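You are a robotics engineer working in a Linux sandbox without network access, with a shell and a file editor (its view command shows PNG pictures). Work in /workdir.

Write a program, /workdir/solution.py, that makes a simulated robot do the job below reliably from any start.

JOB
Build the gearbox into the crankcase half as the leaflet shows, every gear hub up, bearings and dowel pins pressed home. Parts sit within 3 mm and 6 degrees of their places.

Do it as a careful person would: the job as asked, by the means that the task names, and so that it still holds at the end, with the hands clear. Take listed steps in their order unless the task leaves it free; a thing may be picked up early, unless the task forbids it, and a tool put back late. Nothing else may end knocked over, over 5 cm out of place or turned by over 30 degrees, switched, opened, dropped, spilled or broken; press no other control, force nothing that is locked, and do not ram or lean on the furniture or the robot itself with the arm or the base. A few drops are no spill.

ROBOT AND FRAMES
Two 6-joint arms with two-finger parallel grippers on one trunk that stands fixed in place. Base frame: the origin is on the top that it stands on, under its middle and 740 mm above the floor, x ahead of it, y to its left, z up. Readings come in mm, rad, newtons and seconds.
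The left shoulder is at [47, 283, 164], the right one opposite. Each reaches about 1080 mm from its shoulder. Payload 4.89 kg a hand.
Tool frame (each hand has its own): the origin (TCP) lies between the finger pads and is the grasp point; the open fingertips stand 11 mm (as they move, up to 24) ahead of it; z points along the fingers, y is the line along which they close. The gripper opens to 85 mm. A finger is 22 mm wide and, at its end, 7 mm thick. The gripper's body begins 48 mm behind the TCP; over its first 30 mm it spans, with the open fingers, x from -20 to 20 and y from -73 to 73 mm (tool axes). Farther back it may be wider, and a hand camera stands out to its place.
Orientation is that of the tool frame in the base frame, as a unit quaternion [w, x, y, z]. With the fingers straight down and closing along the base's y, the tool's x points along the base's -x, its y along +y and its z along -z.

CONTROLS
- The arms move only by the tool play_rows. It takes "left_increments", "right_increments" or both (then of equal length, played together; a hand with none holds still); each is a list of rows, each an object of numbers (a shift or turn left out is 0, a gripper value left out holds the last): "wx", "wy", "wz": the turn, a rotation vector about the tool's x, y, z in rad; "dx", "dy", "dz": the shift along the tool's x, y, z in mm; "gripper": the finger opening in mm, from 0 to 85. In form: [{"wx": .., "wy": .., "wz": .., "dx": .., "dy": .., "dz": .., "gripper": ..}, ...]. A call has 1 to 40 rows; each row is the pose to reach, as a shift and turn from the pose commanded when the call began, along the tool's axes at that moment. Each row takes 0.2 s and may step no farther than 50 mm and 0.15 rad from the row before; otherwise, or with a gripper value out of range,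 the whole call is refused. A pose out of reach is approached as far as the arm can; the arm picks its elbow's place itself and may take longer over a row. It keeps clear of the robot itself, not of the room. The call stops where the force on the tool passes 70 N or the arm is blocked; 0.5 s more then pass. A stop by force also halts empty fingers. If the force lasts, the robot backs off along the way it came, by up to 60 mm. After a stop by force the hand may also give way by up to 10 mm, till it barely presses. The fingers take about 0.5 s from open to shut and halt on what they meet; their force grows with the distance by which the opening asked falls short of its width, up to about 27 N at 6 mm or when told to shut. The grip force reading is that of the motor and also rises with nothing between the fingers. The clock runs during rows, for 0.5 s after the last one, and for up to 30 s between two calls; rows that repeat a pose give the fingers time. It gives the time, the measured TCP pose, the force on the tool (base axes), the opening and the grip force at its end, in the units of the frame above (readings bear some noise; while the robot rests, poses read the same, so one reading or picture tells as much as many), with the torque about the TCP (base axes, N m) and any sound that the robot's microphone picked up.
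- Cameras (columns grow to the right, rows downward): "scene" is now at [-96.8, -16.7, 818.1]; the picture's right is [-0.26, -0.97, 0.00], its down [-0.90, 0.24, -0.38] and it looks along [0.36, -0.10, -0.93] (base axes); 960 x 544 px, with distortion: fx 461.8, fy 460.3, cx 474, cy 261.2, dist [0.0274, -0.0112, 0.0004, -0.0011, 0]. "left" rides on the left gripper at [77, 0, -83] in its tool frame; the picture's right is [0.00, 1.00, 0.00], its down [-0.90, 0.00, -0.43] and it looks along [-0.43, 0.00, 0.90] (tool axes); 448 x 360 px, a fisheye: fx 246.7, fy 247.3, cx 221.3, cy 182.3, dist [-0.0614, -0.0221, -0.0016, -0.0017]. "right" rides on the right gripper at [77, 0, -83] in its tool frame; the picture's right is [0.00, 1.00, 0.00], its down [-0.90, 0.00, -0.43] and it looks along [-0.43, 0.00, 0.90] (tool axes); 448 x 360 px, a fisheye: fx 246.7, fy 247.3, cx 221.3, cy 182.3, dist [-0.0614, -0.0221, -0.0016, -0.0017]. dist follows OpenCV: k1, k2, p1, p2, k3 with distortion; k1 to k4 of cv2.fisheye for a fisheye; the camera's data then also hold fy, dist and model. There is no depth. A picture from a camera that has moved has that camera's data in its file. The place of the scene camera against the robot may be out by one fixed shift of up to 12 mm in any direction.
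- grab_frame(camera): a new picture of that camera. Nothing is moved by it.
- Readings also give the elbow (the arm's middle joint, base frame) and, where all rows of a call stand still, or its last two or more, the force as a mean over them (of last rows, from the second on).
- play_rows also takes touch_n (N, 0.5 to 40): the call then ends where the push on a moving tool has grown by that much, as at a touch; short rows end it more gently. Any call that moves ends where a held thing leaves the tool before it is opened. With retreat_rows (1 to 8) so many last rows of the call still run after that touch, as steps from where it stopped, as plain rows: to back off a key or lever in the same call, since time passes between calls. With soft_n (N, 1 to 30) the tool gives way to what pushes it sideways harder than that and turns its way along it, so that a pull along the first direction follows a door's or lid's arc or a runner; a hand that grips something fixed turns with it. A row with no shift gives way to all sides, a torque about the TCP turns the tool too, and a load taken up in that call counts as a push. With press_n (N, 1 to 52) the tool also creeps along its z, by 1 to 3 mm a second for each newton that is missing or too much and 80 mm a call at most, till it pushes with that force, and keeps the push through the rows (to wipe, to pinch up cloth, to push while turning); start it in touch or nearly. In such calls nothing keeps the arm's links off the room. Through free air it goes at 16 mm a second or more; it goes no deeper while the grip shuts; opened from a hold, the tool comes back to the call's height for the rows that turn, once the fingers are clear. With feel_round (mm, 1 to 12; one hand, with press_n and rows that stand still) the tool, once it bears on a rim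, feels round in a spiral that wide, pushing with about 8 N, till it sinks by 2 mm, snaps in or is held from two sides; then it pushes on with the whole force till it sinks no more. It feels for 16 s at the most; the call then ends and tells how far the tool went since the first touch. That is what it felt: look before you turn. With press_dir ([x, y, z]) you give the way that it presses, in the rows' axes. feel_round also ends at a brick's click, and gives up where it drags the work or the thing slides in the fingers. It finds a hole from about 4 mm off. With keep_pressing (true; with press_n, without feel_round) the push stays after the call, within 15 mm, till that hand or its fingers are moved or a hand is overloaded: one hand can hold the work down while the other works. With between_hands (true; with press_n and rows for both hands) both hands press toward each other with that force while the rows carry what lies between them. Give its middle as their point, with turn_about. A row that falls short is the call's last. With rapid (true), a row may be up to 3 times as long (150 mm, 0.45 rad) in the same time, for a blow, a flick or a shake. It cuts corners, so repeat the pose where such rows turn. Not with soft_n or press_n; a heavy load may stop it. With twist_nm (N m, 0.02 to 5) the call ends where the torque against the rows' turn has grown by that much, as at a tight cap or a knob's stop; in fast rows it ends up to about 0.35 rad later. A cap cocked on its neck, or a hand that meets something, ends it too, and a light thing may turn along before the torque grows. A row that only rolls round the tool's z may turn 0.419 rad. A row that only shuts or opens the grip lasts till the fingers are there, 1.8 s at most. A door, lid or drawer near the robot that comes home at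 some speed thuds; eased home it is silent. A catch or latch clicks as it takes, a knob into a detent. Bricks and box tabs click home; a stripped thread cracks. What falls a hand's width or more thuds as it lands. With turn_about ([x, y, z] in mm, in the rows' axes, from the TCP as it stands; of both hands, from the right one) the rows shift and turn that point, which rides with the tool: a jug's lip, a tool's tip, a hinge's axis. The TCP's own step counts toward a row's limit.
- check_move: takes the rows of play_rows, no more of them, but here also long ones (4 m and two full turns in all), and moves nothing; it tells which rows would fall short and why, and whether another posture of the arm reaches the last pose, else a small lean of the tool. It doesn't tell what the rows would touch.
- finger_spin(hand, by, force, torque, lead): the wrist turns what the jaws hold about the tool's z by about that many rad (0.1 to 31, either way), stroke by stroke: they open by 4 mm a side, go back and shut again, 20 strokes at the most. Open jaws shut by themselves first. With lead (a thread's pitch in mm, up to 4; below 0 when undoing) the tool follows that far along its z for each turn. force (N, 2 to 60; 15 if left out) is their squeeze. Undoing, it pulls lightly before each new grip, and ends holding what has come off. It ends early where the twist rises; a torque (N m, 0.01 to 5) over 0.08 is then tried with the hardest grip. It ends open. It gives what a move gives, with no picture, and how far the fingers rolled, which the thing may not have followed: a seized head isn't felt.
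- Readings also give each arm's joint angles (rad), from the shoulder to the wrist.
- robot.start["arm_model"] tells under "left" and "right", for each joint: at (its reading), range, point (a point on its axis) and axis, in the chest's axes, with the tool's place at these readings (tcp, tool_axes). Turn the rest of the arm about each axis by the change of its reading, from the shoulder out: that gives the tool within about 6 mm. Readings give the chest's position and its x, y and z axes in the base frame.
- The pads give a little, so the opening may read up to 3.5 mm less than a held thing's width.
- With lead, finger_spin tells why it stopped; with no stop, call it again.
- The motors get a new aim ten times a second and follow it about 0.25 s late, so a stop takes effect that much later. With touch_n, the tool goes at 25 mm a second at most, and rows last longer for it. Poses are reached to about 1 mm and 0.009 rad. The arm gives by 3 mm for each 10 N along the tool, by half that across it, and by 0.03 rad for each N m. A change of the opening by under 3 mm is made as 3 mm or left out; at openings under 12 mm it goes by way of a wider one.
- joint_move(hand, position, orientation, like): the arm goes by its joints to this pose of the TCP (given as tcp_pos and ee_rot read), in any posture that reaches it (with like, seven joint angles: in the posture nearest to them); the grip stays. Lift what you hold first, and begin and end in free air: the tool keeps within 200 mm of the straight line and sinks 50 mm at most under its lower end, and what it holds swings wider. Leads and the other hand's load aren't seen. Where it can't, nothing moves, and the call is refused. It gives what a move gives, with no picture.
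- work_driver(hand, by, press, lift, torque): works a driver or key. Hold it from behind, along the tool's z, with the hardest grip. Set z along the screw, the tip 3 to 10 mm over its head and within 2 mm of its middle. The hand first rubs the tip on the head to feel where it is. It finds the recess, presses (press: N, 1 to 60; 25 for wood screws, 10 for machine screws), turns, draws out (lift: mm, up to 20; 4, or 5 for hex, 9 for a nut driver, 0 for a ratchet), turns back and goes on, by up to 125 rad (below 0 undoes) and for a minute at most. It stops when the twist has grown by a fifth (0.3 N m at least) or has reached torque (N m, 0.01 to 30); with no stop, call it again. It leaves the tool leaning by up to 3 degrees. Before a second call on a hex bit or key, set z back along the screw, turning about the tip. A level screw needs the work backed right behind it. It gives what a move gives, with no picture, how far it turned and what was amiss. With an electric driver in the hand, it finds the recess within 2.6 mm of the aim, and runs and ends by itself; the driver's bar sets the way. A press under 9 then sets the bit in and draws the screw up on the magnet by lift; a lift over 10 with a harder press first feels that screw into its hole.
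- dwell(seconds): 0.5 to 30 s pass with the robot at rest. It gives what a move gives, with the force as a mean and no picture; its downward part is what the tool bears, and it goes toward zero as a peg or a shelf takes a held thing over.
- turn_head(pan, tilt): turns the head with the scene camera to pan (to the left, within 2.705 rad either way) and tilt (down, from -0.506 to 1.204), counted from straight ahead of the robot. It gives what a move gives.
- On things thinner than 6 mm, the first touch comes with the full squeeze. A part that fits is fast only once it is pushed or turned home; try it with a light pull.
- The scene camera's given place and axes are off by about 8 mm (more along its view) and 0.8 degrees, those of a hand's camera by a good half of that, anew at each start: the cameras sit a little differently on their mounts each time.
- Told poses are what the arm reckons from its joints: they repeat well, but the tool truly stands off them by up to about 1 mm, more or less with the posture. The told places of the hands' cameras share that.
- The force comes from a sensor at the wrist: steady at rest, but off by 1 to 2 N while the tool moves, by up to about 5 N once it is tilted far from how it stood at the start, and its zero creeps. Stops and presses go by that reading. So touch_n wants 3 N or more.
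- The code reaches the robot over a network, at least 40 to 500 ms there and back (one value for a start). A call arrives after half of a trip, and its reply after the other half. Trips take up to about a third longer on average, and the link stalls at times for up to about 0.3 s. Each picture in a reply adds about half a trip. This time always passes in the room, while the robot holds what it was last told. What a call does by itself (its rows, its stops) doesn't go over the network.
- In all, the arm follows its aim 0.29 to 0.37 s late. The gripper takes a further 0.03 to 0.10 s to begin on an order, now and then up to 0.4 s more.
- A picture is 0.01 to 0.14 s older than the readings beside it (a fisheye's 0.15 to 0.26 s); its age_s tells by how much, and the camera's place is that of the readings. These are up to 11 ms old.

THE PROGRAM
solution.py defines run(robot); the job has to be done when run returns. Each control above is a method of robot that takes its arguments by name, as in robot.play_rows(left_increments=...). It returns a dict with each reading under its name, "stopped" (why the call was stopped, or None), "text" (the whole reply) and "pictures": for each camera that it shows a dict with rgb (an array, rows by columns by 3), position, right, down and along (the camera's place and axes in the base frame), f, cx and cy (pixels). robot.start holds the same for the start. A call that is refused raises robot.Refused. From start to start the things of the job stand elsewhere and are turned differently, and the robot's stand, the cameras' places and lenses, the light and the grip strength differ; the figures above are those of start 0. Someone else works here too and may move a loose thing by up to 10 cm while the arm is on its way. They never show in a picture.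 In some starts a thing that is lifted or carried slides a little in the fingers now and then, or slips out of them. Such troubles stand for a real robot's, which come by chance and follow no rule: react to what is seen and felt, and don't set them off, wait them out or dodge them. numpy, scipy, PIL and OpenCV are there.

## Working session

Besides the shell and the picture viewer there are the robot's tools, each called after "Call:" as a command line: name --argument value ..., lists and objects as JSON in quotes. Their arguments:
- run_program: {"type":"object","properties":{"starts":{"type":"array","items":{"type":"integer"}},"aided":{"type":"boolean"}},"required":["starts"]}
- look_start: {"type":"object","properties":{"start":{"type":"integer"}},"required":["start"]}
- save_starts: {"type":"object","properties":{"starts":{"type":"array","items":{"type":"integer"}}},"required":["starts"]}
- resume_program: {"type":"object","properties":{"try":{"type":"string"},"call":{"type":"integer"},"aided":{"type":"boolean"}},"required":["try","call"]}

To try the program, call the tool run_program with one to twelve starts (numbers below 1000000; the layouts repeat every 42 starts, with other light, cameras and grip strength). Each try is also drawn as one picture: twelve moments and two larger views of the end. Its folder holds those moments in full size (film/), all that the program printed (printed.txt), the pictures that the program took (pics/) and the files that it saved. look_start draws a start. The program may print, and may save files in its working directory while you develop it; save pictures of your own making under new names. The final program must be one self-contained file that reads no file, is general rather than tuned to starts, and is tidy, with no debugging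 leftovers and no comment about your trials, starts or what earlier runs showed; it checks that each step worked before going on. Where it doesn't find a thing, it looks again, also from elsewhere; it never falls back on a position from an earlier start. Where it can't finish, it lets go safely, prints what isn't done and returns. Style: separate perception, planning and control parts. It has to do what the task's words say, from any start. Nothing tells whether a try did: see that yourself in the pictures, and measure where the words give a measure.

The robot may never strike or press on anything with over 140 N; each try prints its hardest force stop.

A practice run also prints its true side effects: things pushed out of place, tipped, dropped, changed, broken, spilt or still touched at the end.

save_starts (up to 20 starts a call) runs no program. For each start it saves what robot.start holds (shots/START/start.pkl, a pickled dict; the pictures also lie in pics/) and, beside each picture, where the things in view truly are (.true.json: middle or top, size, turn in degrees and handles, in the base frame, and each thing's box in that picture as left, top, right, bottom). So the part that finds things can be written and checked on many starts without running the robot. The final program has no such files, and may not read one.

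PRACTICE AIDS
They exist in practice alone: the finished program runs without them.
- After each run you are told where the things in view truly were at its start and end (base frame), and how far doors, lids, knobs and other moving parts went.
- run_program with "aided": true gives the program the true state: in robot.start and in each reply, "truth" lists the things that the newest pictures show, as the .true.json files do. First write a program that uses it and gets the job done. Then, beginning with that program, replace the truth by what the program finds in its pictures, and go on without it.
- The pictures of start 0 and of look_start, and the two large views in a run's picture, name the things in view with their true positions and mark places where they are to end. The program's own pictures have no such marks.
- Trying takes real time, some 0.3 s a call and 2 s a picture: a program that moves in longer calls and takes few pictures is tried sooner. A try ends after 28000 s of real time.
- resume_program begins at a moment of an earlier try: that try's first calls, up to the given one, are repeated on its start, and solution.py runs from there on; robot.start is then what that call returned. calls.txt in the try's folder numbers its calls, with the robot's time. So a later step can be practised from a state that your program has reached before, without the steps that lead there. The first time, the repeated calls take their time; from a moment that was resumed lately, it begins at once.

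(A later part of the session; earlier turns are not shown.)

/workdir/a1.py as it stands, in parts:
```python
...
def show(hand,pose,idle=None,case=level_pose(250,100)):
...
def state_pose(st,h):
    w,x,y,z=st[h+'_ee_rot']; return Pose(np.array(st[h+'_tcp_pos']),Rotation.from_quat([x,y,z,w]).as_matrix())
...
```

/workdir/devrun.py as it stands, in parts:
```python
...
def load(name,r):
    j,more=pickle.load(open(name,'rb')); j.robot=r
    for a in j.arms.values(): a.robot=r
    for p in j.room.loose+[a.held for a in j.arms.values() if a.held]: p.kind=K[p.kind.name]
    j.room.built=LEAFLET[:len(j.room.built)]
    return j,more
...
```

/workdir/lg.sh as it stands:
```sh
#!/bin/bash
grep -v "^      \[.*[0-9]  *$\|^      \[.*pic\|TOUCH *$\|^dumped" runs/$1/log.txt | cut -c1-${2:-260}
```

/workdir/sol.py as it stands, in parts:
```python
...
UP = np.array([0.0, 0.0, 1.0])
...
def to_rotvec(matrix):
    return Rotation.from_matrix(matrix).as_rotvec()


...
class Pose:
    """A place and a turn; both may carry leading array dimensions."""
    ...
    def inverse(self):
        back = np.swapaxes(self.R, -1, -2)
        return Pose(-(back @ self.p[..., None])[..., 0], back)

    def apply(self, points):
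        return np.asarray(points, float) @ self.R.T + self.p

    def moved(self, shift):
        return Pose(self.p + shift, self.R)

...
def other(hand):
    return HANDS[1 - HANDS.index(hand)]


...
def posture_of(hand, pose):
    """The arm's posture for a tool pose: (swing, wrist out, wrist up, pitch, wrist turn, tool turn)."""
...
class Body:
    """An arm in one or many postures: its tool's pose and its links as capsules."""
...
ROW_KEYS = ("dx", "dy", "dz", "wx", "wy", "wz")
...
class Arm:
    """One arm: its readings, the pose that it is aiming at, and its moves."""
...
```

```bash
cd /workdir; grep -n "52[4-9]\]\|53[0-9]\]\|55[0-9]\]" runs/020_start1/log.txt | cut -c1-200; sed -n 525,560p runs/020_start1/calls.txt | cut -c1-300; cat a3.py | head -50; cat a1.py
```

```text
625:      [524] l n9 [304.7, 490.3, 83.7] F [-7.0, -6.6, 33.5] w 0.0 t 938.2  snap
626:      [525] l n2 [305.0, 490.5, 83.6] F [-6.5, -6.4, 41.4] w 0.0 t 939.4  
627:      [526] l n4 [304.0, 489.9, 98.6] F [0.0, -0.2, 0.2] w 0.0 t 941.0  
630:      [527] l n20 [151.5, 215.6, 590.9] F [0.0, -0.1, -0.2] w 0.0 t 947.3  
631:      [528] r n19 [177.9, 394.7, 102.5] F [0.6, 0.2, 0.1] w 27.6 t 951.9  
632:      [529] pic right #70
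633:      [530] r n5 [178.1, 395.9, 88.6] F [0.6, 0.0, 0.4] w 27.6 t 953.7  !!SHORT 
635:      [531] r n3 [178.0, 396.0, 100.9] F [0.7, 0.1, -0.3] w 27.6 t 955.1  
637:      [532] r n21 [225.3, 488.6, 144.2] F [0.6, 0.3, 0.3] w 27.6 t 961.8  
638:      [533] r n10 [178.3, 398.8, 103.1] F [0.7, 0.7, -0.1] w 27.6 t 964.6  
639:      [534] pic right #71
640:      [535] r n5 [178.1, 398.8, 89.9] F [0.5, 0.4, 0.4] w 27.6 t 966.4  !!SHORT 
642:      [536] r n3 [178.1, 398.4, 100.2] F [0.7, 0.2, -0.4] w 27.6 t 967.8  
644:      [537] r n4 [173.4, 401.5, 103.3] F [0.8, 0.0, 0.3] w 27.6 t 972.7  
645:      [538] pic right #72
646:      [539] r n5 [173.3, 401.7, 96.5] F [0.6, 0.3, 0.7] w 27.6 t 974.2  !!SHORT 
661:      [550] pic right #75
662:      [551] r n1 [179.4, 402.4, 59.8] F [0.8, -0.1, -0.6] w 27.6 t 1007.9  
663:      [552] r n1 [179.4, 402.4, 59.8] F [0.8, -0.2, -0.3] w 27.6 t 1008.9  
665:      [553] r n6t4 [179.3, 402.2, 31.9] F [0.5, 0.1, -0.6] w 27.6 t 1011.0  
666:      [554] r n6t3 [179.4, 402.1, 26.1] F [0.2, -0.2, 0.2] w 27.6 t 1013.0 TOUCH 
667:      [555] r n1 [179.5, 402.0, 27.1] F [0.5, 0.0, -0.5] w 27.6 t 1014.0  
668:      [556] r n2 [179.5, 402.0, 27.3] F [0.6, -0.1, -0.3] w 9.6 t 1015.4  
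669:      [557] r n6 [179.5, 402.0, 45.5] F [0.5, -0.1, -1.3] w 9.6 t 1016.8  !!SHORT 
671:      [558] r n5 [179.6, 402.3, 46.7] F [0.4, -0.4, -1.2] w 9.6 t 1017.9  !!SHORT 
673:      [559] r n5 [179.5, 402.3, 46.6] F [0.6, -0.4, -1.3] w 9.6 t 1018.9  !!SHORT 
525 939.4 s play_rows
526 941.0 s play_rows
527 947.3 s play_rows
528 951.9 s play_rows
529 952.1 s grab_frame
530 953.7 s play_rows
531 955.1 s play_rows
532 961.8 s play_rows
533 964.6 s play_rows
534 964.7 s grab_frame
535 966.4 s play_rows
536 967.8 s play_rows
537 972.7 s play_rows
538 972.9 s grab_frame
539 974.2 s play_rows
540 975.3 s play_rows
541 982.7 s play_rows
542 987.4 s play_rows
543 987.5 s grab_frame
544 989.2 s play_rows
545 990.6 s play_rows
546 998.2 s play_rows
547 1004.0 s play_rows
548 1004.3 s grab_frame
549 1006.5 s play_rows
550 1006.6 s grab_frame
551 1007.9 s play_rows
552 1008.9 s play_rows
553 1011.0 s play_rows
554 1013.0 s play_rows
555 1014.0 s play_rows
556 1015.4 s play_rows
557 1016.8 s play_rows
558 1017.9 s play_rows
559 1018.9 s play_rows
560 1019.0 s grab_frame
from devrun import *
import re,collections
O=pickle.load(open('runs/019_start0/probe.pkl','rb'))+pickle.load(open('runs/019_start1/probe.pkl','rb'))
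S=[];c=collections.Counter()
for o in O:
    m=re.search(r'\(row (\d+): (.*?); short by ([\d.]+) mm and ([\d.]+) rad',o['text'])
    if not m: c[o['text'][:60]]+=1; continue
    k=int(m[1])-1-o['m']
    if k<0: c['early '+m[2]]+=1; continue
    c[m[2]]+=1
    p=o['ps'][k]+o['d']*min(float(m[3]),5.0)
    S.append(dict(o,p=p,why=m[2],short=float(m[3]),ang=float(m[4]),post=posture_of('right',Pose(p,o['R']))))
names='base sh up elb fo w1 w2 w3 cam box lk lk2 tip'.split()
def pairs(s):
    body=Body('right',s['post']);res=[];o=Body('left',s['idle'])
    for i in range(2,13):
        b=body.balls(i,i+1)
        for j in range(0,5):
            if i-j>=3: res.append((round(float(capsule_gap(b,body.links[j:j+1]))),names[i],names[j]))
        for j in range(3): res.append((round(float(capsule_gap(b,MAST[j:j+1]))),names[i],'mast%d'%j))
        for j in range(13): res.append((round(float(capsule_gap(b,o.links[j:j+1]))),names[i],'o'+names[j]))
    return sorted(res)
if __name__=='__main__':
    print(c); print(np.percentile([s['short'] for s in S],[0,10,50,90,100]))
    G=collections.defaultdict(list)
    for s in S:
        r=pairs(s); j=joints_of(s['post']); G[(s['why'][-12:],)+r[0][1:]].append((r[0][0],j[2],s['width']))
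        if 'meet' not in s['why']: G[s['why']].append(j)
    for k,v in sorted(G.items(),key=lambda kv:str(kv[0])):
        v=np.array(v)
        if isinstance(k,str): print(k,len(v)); print(np.array2string(v[:25],precision=3))
        elif len(v)>2: print(k,len(v),np.percentile(v[:,0],[0,25,50,75,100]).round(),'elbow %.3f %.3f'%(v[:,1].min(),v[:,1].max()),[round(np.median(v[abs(v[:,2]-w)<3,0])) for w in (28,40,58,85) if (abs(v[:,2]-w)<3).any()])
from devrun import *
def show(hand,pose,idle=None,case=level_pose(250,100)):
    po=posture_of(hand,pose); body=Body(hand,po); far=body.balls(5)
    print(hand,pose.p,'joints',(joints_of(po)).round(2).tolist())
    names='base sh up elb fo w1 w2 w3 cam box lk lk2 tip'.split()
    res=[]
    for i in range(2,13):
        for j in range(0,5):
            if i-j<3 : continue
            res.append((round(float(capsule_gap(body.balls(i,i+1),body.links[j:j+1]))),names[i],names[j]))
        for j in range(3): res.append((round(float(capsule_gap(body.balls(i,i+1),MAST[j:j+1]))),names[i],'mast%d'%j))
        if idle is not None:
            o=Body(other(hand),idle)
            for j in range(13): res.append((round(float(capsule_gap(body.balls(i,i+1),o.links[j:j+1]))),names[i],'o'+names[j]))
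    print('   ',sorted(res)[:5])
def state_pose(st,h):
    w,x,y,z=st[h+'_ee_rot']; return Pose(np.array(st[h+'_tcp_pos']),Rotation.from_quat([x,y,z,w]).as_matrix())
if __name__=='__main__':
  for run,calls,h,zs in (('018_start2',[99,108,140,191],'left',[39,42.5,42.1,38.6]),):
    shots,_=pickle.load(open(f'runs/{run}/shots.pkl','rb'))
    for c,z in zip(calls,zs):
        s=[s for s in shots if s['call']<=c+1][-1]; p=state_pose(s['state'],h); print(s['call'],s['state'][h+'_joint angles'])
        show(h,Pose(at_height(p.p,z),p.R),posture_of(other(h),state_pose(s['state'],other(h))))
```

```bash
cd /workdir; ls runs/020_start4 runs/020_start4/film; for s in 2 10 25 21; do echo "== $s"; ./lg.sh 020_start$s | grep -v "found\|inhand\|proud\|snap\|lowered in [0-9] \|fit cost\|left the tool" | cut -c1-220; done
```

```text
runs/020_start4:
calls.txt
film
film.png
job_0.pkl
job_1.pkl
job_2.pkl
job_3.pkl
job_4.pkl
job_5.pkl
job_6.pkl
job_7.pkl
job_8.pkl
log.txt
pics
printed.txt
shots.pkl
solution.py

runs/020_start4/film:
00_0s.png
01_28s.png
02_51s.png
03_106s.png
04_152s.png
05_192s.png
06_271s.png
07_331s.png
08_457s.png
09_599s.png
10_668s.png
11_712s.png
== 2
   case [246.5 146.3   0. ] 0 leaflet [488.7 157.9   0. ] 220.0
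   cal left 5 [-1.   5.3 -5.4 -0.3 -0.1 -0.3] [254.9 156.8   0. ]
   cal right 5 [ 4.   4.6 -1.7  0.1 -0.2  0.2] [254.2 158.4   0. ]
   look_at [240.9 566.    0. ]
   look_at [ 336.8 -269.4    0. ]
   look_at [474.4 512.8   0. ]
   look_at [ 230.7 -209.9    0. ]
   look_at [332.8 403.5   0. ]
   stock 16 XSbl:0.93/1.0/1 XLbl:0.91/1.2/2 smbl:0.90/1.5/2 labl:0.88/1.4/2 wish:0.62/1.7/4 lasi:0.83/1.2/1 XLsi:0.82/1.2/1 dopiL:0.81/1.0/1 XSsi:0.77/0.9/1 wobl:0.76/1.3 dopiL:0.75/1.1/1 smsi:0.74/1.9/3 nash:0.48/1.2/3 
   survey cpu 41
the fingers met something beside the largest silver gear; trying again
small black gear: left SHIFT cost 12.0 at [246.1 567.3   8.5] drop 0.0 tilt 10 cpu 1 t 223.9
   stock 6 shdr?L:0.58/1.0/1 dopiL:0.90/0.8/2 dopiL:0.84/1.1/1 smba:0.74/0.8/1 wobl:0.67/1.4 laba:0.58/1.4/1
the shift drum lies otherwise than thought; trying again
shift drum: left SHIFT cost 9.0 at [385.9  92.3  16. ] drop 0.0 tilt 0 cpu 2 t 633.3
   stock 2 dopiL:0.91/0.8/0 wobl:0.80/1.1
the dowel pin is not where it was; trying again
the dowel pin does not go into its place; trying again
   lowered in 22 calls
The gearbox is built.
VERDICT ['wish:unseen']
== 10
   case [ 217.2 -189.6    0. ] 0 leaflet [ 447.3 -200.8    0. ] 220.0
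   cal left 5 [ 0.4  0.5  0.3 -0.6 -0.1  0.3] [ 204.1 -192.6    0. ]
   cal right 5 [-4.5  2.  -1.5 -0.1  0.4  0.1] [ 204.  -192.3    0. ]
   look_at [302.9 151.7   0. ]
   look_at [482.7 131.2   0. ]
   look_at [ 335.6 -475.8    0. ]
   stock 16 nash:0.70/1.2/0 smbl:0.94/0.9/0 wish:0.68/1.0/1 labl:0.91/1.2/1 XLbl:0.88/1.4/2 XSbl:0.87/1.3/0 dopiL:0.83/1.2/1 XSsi:0.81/0.9/1 smsi:0.81/1.1/1 lasi:0.76/1.5/3 shdr:0.74/1.2/3 XLsi:0.74/1.1/2 laba:0.72/1.1/0
   survey cpu 12
largest silver gear: right SHIFT cost 15.0 at [ 233.6 -464.1    8.5] drop 0.0 tilt 20 cpu 1 t 131.2
   stock 15 nash:0.70/1.2/0 smbl:0.94/0.9/0 wish:0.68/1.0/1 labl:0.91/1.2/1 XLbl:0.88/1.4/2 dopiL:0.83/1.2/1 XSsi:0.81/0.9/1 smsi:0.80/0.7/2 lasi:0.76/1.5/3 shdr:0.74/1.2/3 laba:0.72/1.1/0 dopiL:0.72/1.3/2 XLsi?:0.63/1.1
the largest silver gear is not where it was; trying again
largest silver gear: right SHIFT cost 15.0 at [ 191.  -528.1    8.5] drop 0.0 tilt 20 cpu 1 t 146.3
large silver gear: right SHIFT cost 18.1 at [  34.2 -283.8    8.5] drop 0.0 tilt 30 cpu 1 t 261.5
   lowered in 27 calls
small silver gear: right SHIFT cost 12.0 at [ 253.4 -364.8    8.5] drop 0.0 tilt 10 cpu 1 t 456.9
dowel pin: right SHIFT cost 9.0 at [392.  -92.2   5. ] drop 0.0 tilt 0 cpu 3 t 873.5
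dowel pin: left SHIFT cost 9.0 at [303.8 -12.2   5. ] drop 0.0 tilt 45 cpu 2 t 904.8
   lowered in 22 calls
The gearbox is built.
VERDICT ok
== 25
   case [ 206.7 -186.     0. ] 0 leaflet [ 439.9 -189.4    0. ] 220.0
   cal left 5 [-3.9 -4.4 -1.4 -0.1 -0.2  0.4] [ 205.  -191.8    0. ]
   cal right 5 [-1.5  0.3 -6.4 -0.  -0.1 -0.1] [ 205.3 -192.4    0. ]
   look_at [309.3 176.    0. ]
   look_at [ 350.2 -508.7    0. ]
   stock 16 wish:0.71/1.1/3 nash:0.66/1.1/1 labl:0.88/0.9/2 smbl:0.88/1.6/1 XSbl:0.86/1.3/1 XLbl:0.85/1.1/1 dopiL:0.84/1.2/1 lasi:0.84/1.2/1 XLsi:0.83/0.9/1 smsi:0.83/1.6/1 dopiL:0.81/1.4/1 XSsi:0.81/1.0/1 laba:0.73/1.0/
   survey cpu 28
large silver gear: right SHIFT cost 15.0 at [ 230.1 -411.     8.5] drop 0.0 tilt 20 cpu 1 t 236.5
the grip on the wide shift fork is not right; trying again
   look_at [ 389.8 -344.4    0. ]
   stock 12 nash:0.70/1.4/1 wish:0.68/0.9/1 labl:0.92/1.1/1 dopiL:0.91/0.6/1 XLbl:0.89/1.4/1 dopiL:0.84/0.9/1 smsi:0.81/1.7/3 XSsi:0.80/1.0/1 laba:0.76/1.0/1 smba:0.70/1.1/0 wobl:0.66/1.6 shdr:0.60/1.2/2
   survey cpu 1
small silver gear: right SHIFT cost 15.0 at [ 141.  -560.6    8.5] drop 0.0 tilt 20 cpu 1 t 441.1
   stock 6 shdr:0.85/0.8/1 dopiL:0.79/1.4/0 laba:0.79/0.6/1 dopiL:0.76/1.5/0 smba:0.64/0.7/1 wobl:0.51/1.2
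the shift drum is not where it was; trying again
dowel pin: left SHIFT cost 9.0 at [232.8  82.7   5. ] drop 0.0 tilt 45 cpu 3 t 883.1
The gearbox is built.
VERDICT ok
== 21
   case [212.4 121.6   0. ] 0 leaflet [455. 115.   0.] 220.0
   cal left 5 [  5.6   3.7 -14.3  -0.4   0.3  -0.1] [205.1 108.5   0. ]
   cal right 5 [-0.4 -0.3  6.7 -0.4 -0.1 -0.3] [205.2 107.3   0. ]
   look_at [ 250.1 -271.5    0. ]
   look_at [547.2 454.6   0. ]
   stock 16 labl:0.92/1.1/1 XLbl:0.91/1.3/2 smbl:0.89/1.4/2 nash:0.63/1.0/1 wish:0.61/1.1/1 lasi:0.83/1.2/1 smsi:0.81/0.9/0 dopiL:0.80/1.0/2 shdr:0.79/0.8/2 XLsi:0.79/1.6/3 XSsi:0.76/1.3/1 XSbl:0.75/1.6/0 wobl:0.74/1.3 d
   survey cpu 18
      [97] r n20 [113.4, 172.6, 218.6] F [0.3, -0.2, -0.5] w 32.0 t 209.0  !!SHORT 
the right arm fell short; trying again
      [98] r n13 [113.6, 172.5, 218.9] F [0.0, -0.1, -0.5] w 32.0 t 210.4  !!SHORT 
the right arm fell short; trying again
small black gear: right SHIFT cost 12.0 at [117.1 283.6   8.5] drop 0.0 tilt 10 cpu 2 t 210.4
   lowered in 12 calls
the largest black gear has slipped out; trying again
   look_at [337.7 308.6   0. ]
   stock 8 dopiL:0.84/1.0/1 XLbl:0.81/1.0/1 dopiL:0.80/0.7/0 shdr:0.79/0.8/2 wobl:0.67/1.0 XSsi?:0.64/2.8/1 smba:0.61/1.2/1 laba:0.58/0.8/1
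   survey cpu 2
large ball bearing: left SHIFT cost 23.8 at [299.2  38.4   6. ] drop 0.0 tilt 30 cpu 4 t 750.7
   stock 4 laba:0.69/0.9/1 dopiL:0.82/1.1/2 dopiL:0.80/0.7/0 wobl:0.67/1.0
the large ball bearing lies otherwise than thought; trying again
large ball bearing: left SHIFT cost 23.9 at [300.9  39.4   6. ] drop 0.0 tilt 40 cpu 4 t 762.7
the large ball bearing has slipped out; trying again
   look_at [303.1 -60.7   0. ]
   stock 4 dopiL:0.83/1.2/1 dopiL:0.82/1.1/2 laba:0.70/0.9/1 wobl:0.67/1.0
   survey cpu 2
   lowered in 13 calls
The gearbox is built.
VERDICT ['XSbl:unseen', 'smbl:unseen']
```

```bash
cd /workdir; for s in 21 4; do echo == $s; grep -n -B7 -A2 "slipped out" runs/020_start$s/log.txt | cut -c1-200; done; grep -l "slipped" runs/*/log.txt
```

```text
== 21
352-      [290] l n1 [322.3, 302.2, 66.6] F [0.1, 0.3, 0.0] w 32.3 t 559.8  
353-   found 0.91 [-0.4  0.2  0.5] False grasp z 34.3 n 8
354-      [291] l n6t4 [322.3, 301.6, 38.5] F [-0.1, -0.3, 0.1] w 32.3 t 561.8  
355-      [292] l n6t3 [322.4, 301.6, 33.3] F [0.0, -0.1, 0.8] w 26.4 t 563.8 TOUCH 
356-      [293] l n1 [322.6, 301.4, 34.0] F [-0.3, -0.3, 0.0] w 26.4 t 564.8  
357-      [294] l n2 [322.6, 301.4, 34.0] F [0.1, -0.5, 0.1] w 21.4 t 566.2  
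358-      [295] l n6 [322.4, 301.5, 108.3] F [-0.1, -0.1, -0.6] w 0.0 t 568.1 !!STOP stopped in row 6 (left hand): the held thing left the tool; the commanded pose is now the measured one 
359:the largest black gear has slipped out; trying again
360-      [296] l n13 [238.0, 284.2, 590.7] F [-0.5, 0.1, 0.1] w 0.0 t 571.5  
361-      [297] r n3 [44.4, -197.1, 591.6] F [0.9, 0.2, 0.2] w 19.1 t 573.0  
--
506-      [411] l n1 [309.1, 34.0, 58.6] F [0.0, -0.8, -3.4] w 50.2 t 773.0  
507-   found 0.7 [-0.5 -0.4  0. ] False grasp z 27.0 n 4
508-      [412] l n6t4 [309.4, 33.9, 31.3] F [-0.1, -0.5, -3.6] w 50.2 t 775.0  
509-      [413] l n3t3 [309.5, 33.8, 27.5] F [0.4, -1.1, -3.5] w 50.2 t 776.5  
510-      [414] l n2 [309.6, 33.8, 27.6] F [0.3, -0.7, -3.6] w 38.9 t 778.5  
511-      [415] l n6 [309.7, 33.8, 102.3] F [0.2, -1.0, -5.2] w 38.9 t 780.5  
512-      [416] l n18 [312.1, -64.3, 103.4] F [-0.8, 0.2, -1.9] w 0.0 t 784.9 !!STOP stopped in row 18 (left hand): the held thing left the tool; the commanded pose is now the measured one 
513:the large ball bearing has slipped out; trying again
514-      [417] l n15 [152.4, 214.4, 592.5] F [-0.5, 0.3, -0.2] w 0.0 t 788.7  
515-      [418] r n3 [43.4, -197.8, 590.4] F [0.3, 0.4, 0.3] w 18.5 t 790.2  
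== 4
198-   found 0.59 [-0.5  1.2  0. ] 0.3 grasp z 32.2 n 12
199-      [164] l n6t4 [239.6, 114.8, 36.3] F [2.0, -2.1, 0.8] w 28.1 t 313.3  
200-      [165] l n3t3 [239.8, 114.7, 32.7] F [2.4, -1.0, 1.0] w 28.1 t 314.7  
201-      [166] l n2 [239.8, 114.7, 32.3] F [2.5, -1.1, 0.9] w 18.0 t 316.0  
202-      [167] l n6 [239.5, 115.1, 107.4] F [2.2, -1.7, -0.2] w 18.0 t 318.2  
203-      [168] l n5 [203.1, 44.2, 107.1] F [2.4, -1.1, 0.0] w 18.0 t 319.9  
204-      [169] l n14t4 [203.6, 44.2, 41.9] F [2.2, -1.8, 0.8] w 0.0 t 323.6 TOUCH 
205:the wide shift fork has slipped out; trying again
206-      [170] l n5 [203.3, 44.5, 101.7] F [1.9, -2.3, 0.2] w 0.0 t 325.4  
207-      [171] l n16 [43.5, 196.7, 592.5] F [0.0, 0.0, -1.0] w 0.0 t 329.4  
--
328-      [269] pic left #47
329-      [270] l n1 [390.4, 352.8, 62.0] F [-0.2, 0.0, 0.1] w 27.2 t 497.9  
330-   found 0.7 [-0.2  0.4  0. ] -0.1 grasp z 29.9 n 9
331-      [271] l n6t4 [390.3, 352.8, 34.5] F [-0.3, 0.5, -0.1] w 27.2 t 499.9  
332-      [272] l n3t3 [390.2, 352.8, 30.5] F [0.1, -0.2, 0.1] w 27.2 t 501.3  
333-      [273] l n2 [390.2, 352.8, 30.4] F [0.2, -0.5, -0.1] w 17.3 t 502.6  
334-      [274] l n6 [390.3, 352.8, 100.1] F [-0.1, 0.2, -0.8] w 0.0 t 504.3 !!STOP stopped in row 6 (left hand): the held thing left the tool; the commanded pose is now the measured one 
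335:the narrow shift fork has slipped out; trying again
336-      [275] l n17 [237.8, 285.6, 592.1] F [-0.1, 0.1, -0.2] w 0.0 t 508.5  
337-      [276] r n3 [43.9, -196.8, 591.0] F [0.9, 0.2, 0.1] w 20.0 t 509.9  
--
418-   found 0.9 [-1.   0.9  0.5] False grasp z 34.3 n 8
419-      [345] l n6t4 [299.6, 647.5, 38.8] F [-0.2, -0.5, -0.4] w 30.8 t 614.1  
420-      [346] l n6t3 [299.9, 647.5, 33.8] F [-0.7, 0.2, 0.5] w 25.9 t 616.0 TOUCH 
421-      [347] l n1 [299.9, 647.5, 33.8] F [-0.3, -0.1, -0.1] w 25.9 t 617.0  
422-      [348] l n2 [299.9, 647.4, 34.3] F [-0.4, -0.4, -0.2] w 21.2 t 618.4  
423-      [349] l n6 [299.9, 647.6, 109.8] F [-0.6, 0.0, -2.1] w 21.2 t 620.3  
424-      [350] l n22 [302.9, 233.7, 154.6] F [-0.3, -0.1, -0.2] w 0.0 t 625.6 !!STOP stopped in row 22 (left hand): the held thing left the tool; the commanded pose is now the measured one 
425:the largest black gear has slipped out; trying again
426-      [351] l n12 [238.3, 286.8, 591.1] F [-0.2, -0.3, -1.1] w 0.0 t 628.8  
427-      [352] r n3 [43.9, -196.8, 591.0] F [0.8, 0.4, -0.1] w 20.0 t 630.2  
runs/020_start21/log.txt
runs/020_start4/log.txt
```

```bash
cd /workdir; cat > solution.py <<'E'
import sys; sys.path.insert(0,"/workdir")
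from devrun import *
@logged
def run(r):
    st=r.start
    print({k:v for k,v in st.items() if 'joint' in k})
    arm=Arm(r,'right')
    rows=lambda poses:[dict(zip(ROW_KEYS,map(float,np.r_[(arm.aim.inverse()@p).p,to_rotvec((arm.aim.inverse()@p).R)]))) for p in poses]
    for dz in (10,20,30,43,60,75):
        o=r.check_move(right_increments=rows([arm.aim.moved(-dz*UP)])); print(dz,o['text'][:600])
    o=r.check_move(right_increments=rows([arm.aim.moved(-dz*UP) for dz in range(3,76,3)])); print(o['text'][:1600])
    o=r.play_rows(right_increments=rows([arm.aim.moved(-dz*UP) for dz in (5,14,28,38,43)])); print(o['text'])
E
```

```text
(no output)
```

Call:
resume_program --try "020_start1" --call 528

```text
start 1: the program ran to its end; ended at 954 s after 8 calls; force stops 0; side effects: none; picture: runs/021_start1/film.png
truly, at the start (base frame, mm): smallest black gear middle [246.0, 688.0, 9.0], turned -75.0 degrees; largest silver gear middle [437.0, 104.0, 9.0], turned -97.0 degrees; small black gear middle [186.0, 351.0, 9.0], turned -5.0 degrees; large silver gear middle [359.0, 223.0, 9.0], turned 66.0 degrees; large black gear middle [293.0, 606.0, 9.0], turned -82.0 degrees; small silver gear middle [159.0, 123.0, 9.0], turned 34.0 degrees; largest black gear middle [498.0, 679.0, 9.0], turned 34.0 degrees; smallest silver gear middle [482.0, 199.0, 9.0], turned 52.0 degrees; wide shift fork middle [490.0, 324.0, 8.0], turned -67.0 degrees; narrow shift fork middle [469.0, 420.0, 8.0], turned -78.0 degrees; shift drum middle [184.0, 600.0, 35.0], turned -82.0 degrees; small ball bearing middle [453.0, 604.0, 5.0], turned 167.0 degrees; large ball bearing middle [419.0, 330.0, 6.0], turned 178.0 degrees; dowel pin middle [449.0, 773.0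, 5.0], turned -116.0 degrees; dowel pin middle [168.0, 408.0, 5.0], turned -133.0 degrees; red spring middle [438.0, -95.0, 14.0], turned 90.0 degrees
truly, at the end (base frame, mm): smallest black gear middle [305.0, 434.0, 35.0], turned 45.0 degrees; largest silver gear middle [305.0, 382.0, 35.0], turned -29.0 degrees; small black gear middle [305.0, 434.0, 52.0], turned -136.0 degrees; large silver gear middle [305.0, 382.0, 52.0], turned 136.0 degrees; large black gear middle [305.0, 435.0, 69.0], turned -12.0 degrees; small silver gear middle [305.0, 382.0, 69.0], turned 94.0 degrees; largest black gear middle [305.0, 434.0, 86.0], turned 34.0 degrees; smallest silver gear middle [305.0, 382.0, 86.0], turned 111.0 degrees; wide shift fork middle [330.0, 396.0, 61.0], turned -150.0 degrees; narrow shift fork middle [331.0, 420.0, 78.0], turned 149.0 degrees; shift drum middle [380.0, 408.0, 58.0], turned -122.0 degrees; small ball bearing middle [305.0, 434.0, 100.0], turned 46.0 degrees; large ball bearing middle [305.0, 382.0, 101.0], turned 97.0 degrees; dowel pin middle [305.0, 491.0, 50.0], turned 97.0 degrees; dowel pin middle [168.0, 408.0, 5.0], turned -133.0 degrees
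```

```bash
cd /workdir; cat runs/021_start1/log.txt | cut -c1-1800
```

```text
{'left_joint angles': [0.508, -0.457, 0.0, 1.206, 0.75, 1.573, 0.005], 'right_joint angles': [1.098, 0.773, 0.0, 1.292, 2.257, 0.99, 1.915], "right joints allow a turn about the tool's z of": [1.047, -4.887]}
10 every row is in reach
20 right hand would fall short: row 1 (row 1: the arm would meet the robot's body; short by 6.0 mm and 0.0 rad; no clear posture reaches the last pose from here; it does with the tool turned by [-0.157, 0.157, 0.157] rad about the base axes)
30 right hand would fall short: row 1 (row 1: the arm would meet the robot's body; short by 16.0 mm and 0.0 rad; no clear posture reaches the last pose from here; it does with the tool turned by [-0.157, 0.157, 0.157] rad about the base axes)
43 right hand would fall short: row 1 (row 1: the arm would meet the robot's body; short by 30.0 mm and 0.0 rad; no clear posture reaches the last pose from here; it does with the tool turned by [-0.157, 0.157, 0.157] rad about the base axes)
60 right hand would fall short: row 1 (row 1: the arm would meet the robot's body; short by 46.0 mm and 0.0 rad; another posture of the arm reaches the last pose)
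75 right hand would fall short: row 1 (row 1: the arm would meet the robot's body; short by 61.0 mm and 0.0 rad; another posture of the arm reaches the last pose)
right hand would fall short: row 6, 7, 8, 9, 10, 11, 12, 13, 14, 15, 16, 17, 18, 19, 20, 21, 22, 23, 24, 25 (row 6: the arm would meet the robot's body; short by 4.0 mm and 0.0 rad; another posture of the arm reaches the last pose)
      [8] r n5 [178.1, 394.9, 88.3] F [1.1, 0.5, 0.3] w 27.6 t 954.2  !!SHORT 
time: 954.2
left_tcp_pos: [151.8, 215.9, 590.8]
left_ee_rot: [0.001, 0.25, 0.968, 0.001]
left_force: [-0.2, 0.0, -0.1]
left_moment: [0.01, -0.01, -0.02]
left_width: 0.0
left_grip_force: 27.0
left_joint angles: [0.51, -0.457, 0.0, 1.206, 0.75, 1.573, 0.005]
left_elbow: [-107.1, 504.8, 545.0]
right_tcp_pos: [178.1, 394.9, 88.3]
right_ee_rot: [-0.279, 0.354, 0.886, 0.111]
right_force: [1.1, 0.5, 0.3]
right_moment: [-0.09, 0.08, 0.13]
right_width: 27.6
right_grip_force: 0.0
right_joint angles: [1.096, 0.791, 0.0, 1.302, 2.286, 0.99, 1.916]
right_elbow: [191.9, -148.1, 462.9]
right hand out of reach, approached as far as the arm can: row 3 (row 3: the arm would meet the robot's body; short by 14.0 mm and 0.0 rad)
right joints allow a turn about the tool's z of: [1.047, -4.887]
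chest position: [0.1, -0.0, 164.0]
chest axes: [[1.0, 0.0, 0.0], [0.0, 1.0, 0.0], [0.0, 0.0, 1.0]]
head pan, tilt: [0.588, 1.152]
```

```bash
cd /workdir; cat > a11.py <<'E'
from a1 import *
q=lambda w,x,y,z:Rotation.from_quat([x,y,z,w]).as_matrix()
idle=posture_of('left',Pose(np.array([151.8, 215.9, 590.8]),q(0.001, 0.25, 0.968, 0.001)))
R=q(-0.279, 0.354, 0.886, 0.111); print(R.round(2).tolist())
for z in (102,88,60,27): show('right',Pose(np.array([178.1,394.9,z]),R),idle)
import re
for run in ('020_start1','020_start3','020_start15','020_start21'):
    shots,_=pickle.load(open(f'runs/{run}/shots.pkl','rb'))
    for l in open(f'runs/{run}/log.txt'):
        m=re.match(r'\s+\[(\d+)\] (.) n(\d+) (\[.*?\]).*SHORT',l)
        if m and int(m[3])<=6:
            c=int(m[1]); h={'l':'left','r':'right'}[m[2]]
            s=[s for s in shots if s['call']<=c][-1]; p=state_pose(s['state'],h); idle=posture_of(other(h),state_pose(s['state'],other(h)))
            P=Pose(np.array(eval(m[4])),p.R); b=Body(other(h) if h=='right' else h,idle if h=='right' else posture_of(h,P))
            print(run,c,'left swing',round(float((idle if h=='right' else posture_of(h,P))[0]),2),'base in tool',P.inverse().apply([60,420,P.p[2]]), 'axis in tool',P.R[2])
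            show(h,P,idle)
E
python a11.py
```

```text
[[-0.59, 0.69, -0.42], [0.57, 0.72, 0.39], [0.57, -0.0, -0.82]]
right [178.1 394.9 102. ] joints [1.1, 0.77, 1.29, 2.26, 0.99, 1.92]
    [(33, 'tip', 'obase'), (41, 'cam', 'obase'), (51, 'lk2', 'obase'), (52, 'lk2', 'osh'), (53, 'tip', 'osh')]
right [178.1 394.9  88. ] joints [1.1, 0.79, 1.3, 2.29, 0.99, 1.92]
    [(33, 'tip', 'obase'), (36, 'cam', 'obase'), (51, 'lk2', 'obase'), (56, 'lk2', 'osh'), (60, 'tip', 'osh')]
right [178.1 394.9  60. ] joints [1.1, 0.83, 1.32, 2.34, 0.99, 1.92]
    [(32, 'cam', 'obase'), (33, 'tip', 'obase'), (51, 'lk2', 'obase'), (53, 'cam', 'osh'), (67, 'lk2', 'osh')]
right [178.1 394.9  27. ] joints [1.1, 0.87, 1.33, 2.4, 0.99, 1.92]
    [(31, 'cam', 'obase'), (33, 'tip', 'obase'), (50, 'cam', 'osh'), (51, 'lk2', 'obase'), (71, 'lk', 'obase')]
020_start1 530 left swing 0.51 base in tool [ 83.9 -63.9  58.4] axis in tool [ 0.6 -0.  -0.8]
right [178.1 395.9  88.6] joints [1.1, 0.79, 1.3, 2.28, 0.99, 1.92]
    [(32, 'tip', 'obase'), (36, 'cam', 'obase'), (50, 'lk2', 'obase'), (55, 'lk2', 'osh'), (60, 'tip', 'osh')]
020_start1 535 left swing 0.51 base in tool [-82.2  65.4  58. ] axis in tool [-0.6  0.  -0.8]
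right [178.1 398.8  89.9] joints [1.1, 0.8, 1.29, 2.28, 0.98, -1.23]
    [(31, 'tip', 'obase'), (49, 'lk2', 'obase'), (54, 'lk2', 'osh'), (59, 'tip', 'osh'), (60, 'box', 'obase')]
020_start1 539 left swing 0.51 base in tool [-87.4  67.2  31.9] axis in tool [-0.3 -0.  -0.9]
right [173.3 401.7  96.5] joints [1.18, 0.81, 1.15, 2.1, 1.25, -1.16]
    [(24, 'tip', 'obase'), (32, 'box', 'obase'), (32, 'lk2', 'obase'), (35, 'lk2', 'osh'), (42, 'lk', 'osh')]
020_start1 544 left swing -0.01 base in tool [ 76.9 -65.1  65.1] axis in tool [ 0.6 -0.  -0.8]
left [177.8 397.3  88.3] joints [-0.01, -0.43, 2.61, 1.64, 2.04, -0.65]
    [(30, 'lk2', 'sh'), (31, 'tip', 'base'), (37, 'lk', 'sh'), (42, 'tip', 'sh'), (45, 'cam', 'base')]
020_start1 557 left swing -0.01 base in tool [ 98.8 -39.7  57.2] axis in tool [ 0.5 -0.  -0.9]
right [179.5 402.   45.5] joints [1.11, 0.91, 1.12, 2.04, 1.05, 1.6]
    [(20, 'cam', 'obase'), (25, 'cam', 'osh'), (43, 'tip', 'obase'), (58, 'lk', 'osh'), (60, 'lk2', 'obase')]
020_start1 558 left swing -0.01 base in tool [ 98.7 -40.   57.2] axis in tool [ 0.5 -0.  -0.9]
right [179.6 402.3  46.7] joints [1.11, 0.91, 1.11, 2.03, 1.05, 1.6]
    [(20, 'cam', 'obase'), (25, 'cam', 'osh'), (43, 'tip', 'obase'), (58, 'lk', 'osh'), (60, 'lk2', 'obase')]
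020_start1 559 left swing -0.01 base in tool [ 98.6 -40.   57.2] axis in tool [ 0.5 -0.  -0.9]
right [179.5 402.3  46.6] joints [1.11, 0.91, 1.11, 2.03, 1.05, 1.6]
    [(20, 'cam', 'obase'), (25, 'cam', 'osh'), (43, 'tip', 'obase'), (58, 'lk', 'osh'), (59, 'lk2', 'obase')]
020_start3 381 left swing 0.23 base in tool [133.   87.8   0.4] axis in tool [-0.  0. -1.]
right [205.9 484.1 122.2] joints [1.26, 1.33, 0.0, 1.33, 1.57, 0.27]
    [(-66, 'w1', 'ow1'), (-62, 'fo', 'ow1'), (-57, 'fo', 'ow2'), (-55, 'w1', 'ofo'), (-53, 'fo', 'ofo')]
020_start3 497 left swing 0.49 base in tool [-93.9 -65.3  34.2] axis in tool [-0.3  0.  -0.9]
right [140.3 331.7  98.5] joints [1.17, 0.71, 1.27, 1.92, 1.22, -1.72]
    [(30, 'tip', 'obase'), (35, 'box', 'osh'), (37, 'box', 'obase'), (39, 'lk2', 'obase'), (50, 'lk', 'obase')]
020_start3 501 left swing 0.49 base in tool [-86.9 -69.9  50.4] axis in tool [-0.5 -0.  -0.9]
right [141.2 328.4  95.9] joints [1.12, 0.72, 1.29, 1.89, 1.06, -1.82]
    [(32, 'tip', 'obase'), (46, 'lk2', 'obase'), (53, 'box', 'osh'), (55, 'box', 'obase'), (59, 'lk2', 'osh')]
020_start3 506 left swing 0.49 base in tool [80.5 66.8 67.7] axis in tool [ 0.6 -0.  -0.8]
right [143.7 327.7  93.3] joints [1.07, 0.74, 1.31, 1.86, 0.89, 1.27]
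    [(36, 'tip', 'obase'), (51, 'cam', 'obase'), (52, 'cam', 'osh'), (57, 'lk2', 'obase'), (63, 'tip', 'osh')]
020_start3 511 left swing 1.0 base in tool [90.3 67.1 52.5] axis in tool [ 0.5  0.  -0.9]
right [144.  328.6  94.3] joints [1.12, 0.72, 1.3, 1.91, 1.06, 1.34]
    [(33, 'cam', 'obase'), (35, 'tip', 'obase'), (49, 'cam', 'osh'), (50, 'lk2', 'obase'), (67, 'lk', 'obase')]
020_start3 515 left swing 1.0 base in tool [70.5 67.9 83.8] axis in tool [ 0.8 -0.  -0.6]
right [148.9 326.8  88.8] joints [1.03, 0.78, 1.29, 1.74, 0.75, 1.13]
    [(40, 'tip', 'obase'), (66, 'lk2', 'obase'), (72, 'cam', 'obase'), (75, 'w3', 'fo'), (84, 'tip', 'osh')]
020_start3 520 left swing 1.0 base in tool [-66.8 -87.2  56. ] axis in tool [-0.6 -0.  -0.8]
right [145.7 331.3  97.4] joints [1.09, 0.83, 1.09, 1.56, 0.96, -2.15]
    [(25, 'tip', 'obase'), (42, 'lk2', 'obase'), (64, 'lk', 'obase'), (66, 'tip', 'osh'), (68, 'box', 'obase')]
020_start3 525 left swing 1.0 base in tool [55.1 90.7 64.9] axis in tool [ 0.8 -0.  -0.6]
right [147.2 331.3  96.2] joints [1.06, 0.9, 0.98, 1.34, 0.86, 0.83]
    [(24, 'tip', 'obase'), (46, 'lk2', 'obase'), (66, 'cam', 'obase'), (67, 'tip', 'osh'), (72, 'lk', 'obase')]
020_start3 529 left swing 1.0 base in tool [68.7 86.4 58.1] axis in tool [ 0.6  0.  -0.8]
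right [147.9 331.5  96. ] joints [1.08, 0.83, 1.09, 1.56, 0.96, 0.99]
    [(27, 'tip', 'obase'), (44, 'lk2', 'obase'), (52, 'cam', 'obase'), (66, 'lk', 'obase'), (69, 'tip', 'osh')]
020_start3 533 left swing 1.0 base in tool [45.8 88.  79.4] axis in tool [ 0.9  0.  -0.5]
right [151.7 332.   93. ] joints [1.02, 0.98, 0.91, 1.15, 0.74, 0.69]
    [(29, 'tip', 'obase'), (56, 'lk2', 'obase'), (73, 'tip', 'osh'), (75, 'w3', 'fo'), (85, 'cam', 'obase')]
020_start3 538 left swing 0.03 base in tool [70.5 65.6 84.1] axis in tool [ 0.8  0.  -0.6]
left [148.3 327.5  89.7] joints [0.03, -0.21, 2.5, 1.43, 1.75, -0.16]
    [(38, 'tip', 'sh'), (40, 'tip', 'base'), (42, 'lk2', 'sh'), (45, 'cam', 'sh'), (48, 'tip', 'up')]
020_start3 540 left swing 0.02 base in tool [70.4 62.9 84. ] axis in tool [ 0.8  0.  -0.6]
left [148.9 330.1  97.1] joints [0.02, -0.23, 2.49, 1.4, 1.76, -0.16]
    [(32, 'tip', 'sh'), (39, 'lk2', 'sh'), (40, 'tip', 'base'), (42, 'tip', 'up'), (48, 'cam', 'sh')]
020_start15 601 left swing -0.0 base in tool [60.3 80.  71.5] axis in tool [ 0.8 -0.  -0.6]
right [166.  357.4  86.7] joints [1.07, 1.11, 0.59, 1.06, 0.93, 0.68]
    [(28, 'tip', 'obase'), (52, 'lk2', 'obase'), (56, 'tip', 'osh'), (58, 'cam', 'osh'), (64, 'cam', 'obase')]
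020_start15 606 left swing 0.0 base in tool [67.8 80.5 57.5] axis in tool [ 0.6  0.  -0.8]
right [161.  355.3  93. ] joints [1.1, 0.99, 0.78, 1.31, 1.02, 0.8]
    [(24, 'tip', 'obase'), (37, 'cam', 'osh'), (42, 'lk2', 'obase'), (47, 'cam', 'obase'), (48, 'tip', 'osh')]
020_start15 614 left swing 0.5 base in tool [72.4 83.9 41.9] axis in tool [ 0.5 -0.  -0.9]
right [159.5 355.8  94.9] joints [1.14, 0.93, 0.84, 1.44, 1.16, 0.86]
    [(20, 'tip', 'obase'), (32, 'cam', 'obase'), (32, 'lk2', 'obase'), (38, 'cam', 'osh'), (48, 'lk', 'obase')]
020_start15 618 left swing 0.5 base in tool [48.3 79.5 82.9] axis in tool [ 0.9 -0.  -0.5]
right [166.8 355.7  82. ] joints [1.04, 1.21, 0.45, 0.84, 0.83, 0.56]
    [(30, 'tip', 'obase'), (58, 'lk2', 'obase'), (74, 'tip', 'osh'), (76, 'w3', 'fo'), (83, 'cam', 'obase')]
020_start15 623 left swing 0.5 base in tool [-78.  -81.1  28.4] axis in tool [-0.3 -0.  -0.9]
right [155.1 353.6  96.9] joints [1.18, 0.85, 0.99, 1.65, 1.28, -2.15]
    [(18, 'tip', 'obase'), (24, 'lk2', 'obase'), (33, 'box', 'obase'), (35, 'lk', 'obase'), (40, 'box', 'osh')]
```

```bash
cd /workdir; ./lg.sh 020_start3 | grep -v "found\|inhand\|proud\|snap\|lowered in [0-9] \|left the tool" | cut -c1-200 | head -40; grep -n -B4 -A3 "\[381\]" runs/020_start3/log.txt | cut -c1-200; grep -n -B4 "\[97\]" runs/020_start21/log.txt | cut -c1-200; cat runs/019_start0/solution.py
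```

```text
   case [307.  210.6   0. ] 0 leaflet [553.6 214.9   0. ] 220.0
   cal left 5 [-0.9 -1.5 -5.3 -0.3  0.  -0.2] [304.4 207.    0. ]
   cal right 5 [ 3.6  1.1 -1.2 -0.1  0.4  0. ] [304.5 208.7   0. ]
   look_at [462.6 -90.5   0. ]
   look_at [ 303.3 -103.1    0. ]
   look_at [448.7 542.3   0. ]
   look_at [128.2 331.4   0. ]
   look_at [175.4   0.5   0. ]
   stock 16 nash:0.67/1.2/1 XSbl:0.91/0.9/1 labl:0.91/1.3/1 XLbl:0.90/1.2/2 smbl:0.86/1.7/2 wish:0.60/1.4/2 dopiL:0.84/1.0/1 lasi:0.84/1.3/2 smsi:0.84/0.9/1 XSsi:0.83/1.2/2 XLsi:0.82/1.3/1 shdr:0.80/0
   survey cpu 15
smallest black gear: left fit cost 6.6 at [448.9 539.8   8.5] drop 10.3 tilt 0 cpu 0 t 114.7
largest silver gear: left fit cost 4.1 at [464.8 -88.4   8.5] drop 10.3 tilt 0 cpu 1 t 163.7
small black gear: left fit cost 0.0 at [494.5 451.7   8.5] drop 0.0 tilt 0 cpu 0 t 212.8
large silver gear: left fit cost 0.0 at [170.9  87.8   8.5] drop 0.0 tilt 0 cpu 0 t 258.5
wide shift fork: left fit cost 0.0 at [448.6  30.9   8. ] drop 0.0 tilt 0 cpu 1 t 305.1
large black gear: left fit cost 0.0 at [396.8 401.1   8.5] drop 0.0 tilt 0 cpu 1 t 358.3
small silver gear: left fit cost 0.0 at [ 305.2 -105.9    8.5] drop 0.0 tilt 0 cpu 0 t 409.6
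narrow shift fork: left fit cost 5.0 at [481.  262.5   8. ] drop 0.0 tilt 0 cpu 1 t 455.0
   lowered in 56 calls
largest black gear: right fit cost 0.0 at [136.9 199.9   8.5] drop 0.0 tilt 0 cpu 0 t 568.8
smallest silver gear: left fit cost 0.0 at [298.2  24.4   8.5] drop 0.0 tilt 0 cpu 1 t 616.7
shift drum: left fit cost 0.0 at [460.3 185.4  35. ] drop 0.0 tilt 0 cpu 1 t 665.5
small ball bearing: right SHIFT cost 12.9 at [203.4 486.3   5. ] drop 0.0 tilt 10 cpu 1 t 708.5
      [379] r n24 [201.1, 471.3, 111.6] F [0.1, 1.7, -0.1] w 42.3 t 719.2  !!SHORT 
the right arm fell short; trying again
small ball bearing: right SHIFT cost 12.9 at [203.4 486.3   5. ] drop 0.0 tilt 10 cpu 1 t 719.2
      [381] r n4 [205.9, 484.1, 122.2] F [0.6, 1.0, 0.5] w 42.3 t 728.2  !!SHORT 
the right arm fell short; trying again
small ball bearing: left SHIFT cost 15.0 at [203.4 486.3   5. ] drop 0.0 tilt 20 cpu 1 t 728.2
small ball bearing: left fit cost 0.0 at [366.5 548.4   5. ] drop 0.0 tilt 0 cpu 0 t 772.2
large ball bearing: left fit cost 0.0 at [174.1   0.5   6. ] drop 0.0 tilt 0 cpu 1 t 828.9
dowel pin: left fit cost 2.9 at [417.9 324.1   5. ] drop 0.0 tilt 45 cpu 7 t 881.4
dowel pin: right SHIFT cost 25.9 at [132.1 334.6   5. ] drop 0.0 tilt 20 cpu 4 t 946.9
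      [497] r n5 [140.3, 331.7, 98.5] F [0.0, 1.8, 0.7] w 28.4 t 962.5  !!SHORT 
the right arm fell short; trying again
dowel pin: right SHIFT cost 28.2 at [129.2 331.2   5. ] drop 0.0 tilt 30 cpu 3 t 963.7
      [501] r n5 [141.2, 328.4, 95.9] F [0.2, 2.1, 0.5] w 28.4 t 970.3  !!SHORT 
the right arm fell short; trying again
dowel pin: right SHIFT cost 30.1 at [128.9 331.5   5. ] drop 0.0 tilt 40 cpu 3 t 971.5
      [506] r n5 [143.7, 327.7, 93.3] F [0.5, 2.7, 0.8] w 28.4 t 985.8  !!SHORT 
456-      [379] r n24 [201.1, 471.3, 111.6] F [0.1, 1.7, -0.1] w 42.3 t 719.2  !!SHORT 
457-the right arm fell short; trying again
458-small ball bearing: right SHIFT cost 12.9 at [203.4 486.3   5. ] drop 0.0 tilt 10 cpu 1 t 719.2
459-      [380] r n24 [209.4, 480.8, 146.7] F [0.2, 1.4, -0.3] w 42.3 t 726.9  
460:      [381] r n4 [205.9, 484.1, 122.2] F [0.6, 1.0, 0.5] w 42.3 t 728.2  !!SHORT 
461-the right arm fell short; trying again
462-small ball bearing: left SHIFT cost 15.0 at [203.4 486.3   5. ] drop 0.0 tilt 20 cpu 1 t 728.2
463-      [382] r n34 [45.2, -194.7, 594.2] F [0.4, 1.6, 0.7] w 42.3 t 737.5  
113-      [95] l n6 [205.4, 83.0, 142.8] F [0.2, -0.3, -0.3] w 24.4 t 199.3  
114-dumped job_2.pkl after call 95 t 199.3 cpu 27
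115-small black gear: right fit cost 0.4 at [117.1 283.6   8.5] drop 0.0 tilt 0 cpu 0 t 199.3
116-      [96] l n22 [106.2, 640.4, 591.7] F [0.3, -0.3, -0.9] w 24.4 t 204.9  
117:      [97] r n20 [113.4, 172.6, 218.6] F [0.3, -0.2, -0.5] w 32.0 t 209.0  !!SHORT 
import sys; sys.path.insert(0,'/workdir')
from devrun import *
def self_gap(hand,post,idle):
    body=Body(hand,post); far=body.balls(5)
    j=joints_of(post); lo=np.array([-2.967,-1.658,0.035,-1.152,0.2,-3.054]); hi=np.array([2.967,1.955,2.862,4.765,2.94,3.054])
    lim=np.minimum(j-lo,hi-j).min(-1)*200
    return np.min([lim,capsule_gap(far,body.links[:3])-24,capsule_gap(body.balls(4,5),body.links[:2])-24,capsule_gap(body.balls(8),body.links[4:5])-24,
        capsule_gap(body.balls(1),MAST)-24,Room.arms_gap(hand,body.balls(1),idle)],axis=0)
def run(robot):
    arms={h:Arm(robot,h) for h in HANDS}
    for a in arms.values(): a.follow([a.posture,FOLDED])
    seed=int(abs(robot.start['left_tcp_pos'][0]*10)); rng=np.random.default_rng(seed); out=[]
    hand='right'; arm=arms[hand]
    for width,swing in ((40,0),(85,0),(28,-1.5),(58,-1.0)):
        o=arms['left']; o.follow([o.posture,np.r_[swing,FOLDED[1:]]]); arm.set_grip(width); idle=posture_of('left',o.pose)
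        n=0
        while n<220:
            k=rng.integers(4); R=rot(2,rng.uniform(-np.pi,np.pi))@rot(1,rng.choice([0,rng.uniform(-1,1),rng.uniform(-1,1)]))@DOWN
            centre=[(60,-420),(60,-420),(60,420),(-20,0)][k]; a=rng.uniform(-np.pi,np.pi)
            p=at_height(centre,rng.choice([30,30,rng.uniform(30,220)]))+heading(a)*rng.uniform(60,330 if k<2 else 200)
            d=[UP,heading(a)][int(rng.random()<0.4)]
            s=np.arange(0,200,5.0); posts=posture_of(hand,Pose(p+s[:,None]*d,np.array([R]*len(s)))); g=self_gap(hand,posts,idle)
            if not(g[0]<0 and g.max()>22): continue
            i1=np.argmax(g>22); bad=np.flatnonzero(g[:i1]<-30); i0=bad[-1] if len(bad) else 0
            if np.abs(np.diff(joints_of(posts[i0:i1+1]),axis=0)).max()>0.15 or i1-i0>28: continue
            top=posts[i1]; via=top+[0,60,200,0,0,0]
            way=np.vstack([np.linspace(arm.posture,via,40),np.linspace(via,top,20)])
            if self_gap(hand,way,idle).min()<20: continue
            poses=[Body(hand,w).tool for w in way[4::5]]; m=len(poses)
            poses+=[Pose(p+s[i]*d,R) for i in range(i1-1,i0-1,-1)]
            steps=[arm.aim.inverse()@q for q in poses]
            rows=[dict(zip(ROW_KEYS,map(float,np.r_[st.p,to_rotvec(st.R)]))) for st in steps]
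            try: r=robot.check_move(right_increments=rows)
            except robot.Refused as e: out.append(dict(text='REFUSED '+str(e))); n+=1; continue
            out.append(dict(text=r['text'],m=m,ps=np.array([q.p for q in poses[m:]]),R=R,d=d,width=arm.width,idle=idle,iwidth=o.width)); n+=1
    pickle.dump(out,open('probe.pkl','wb'))
```

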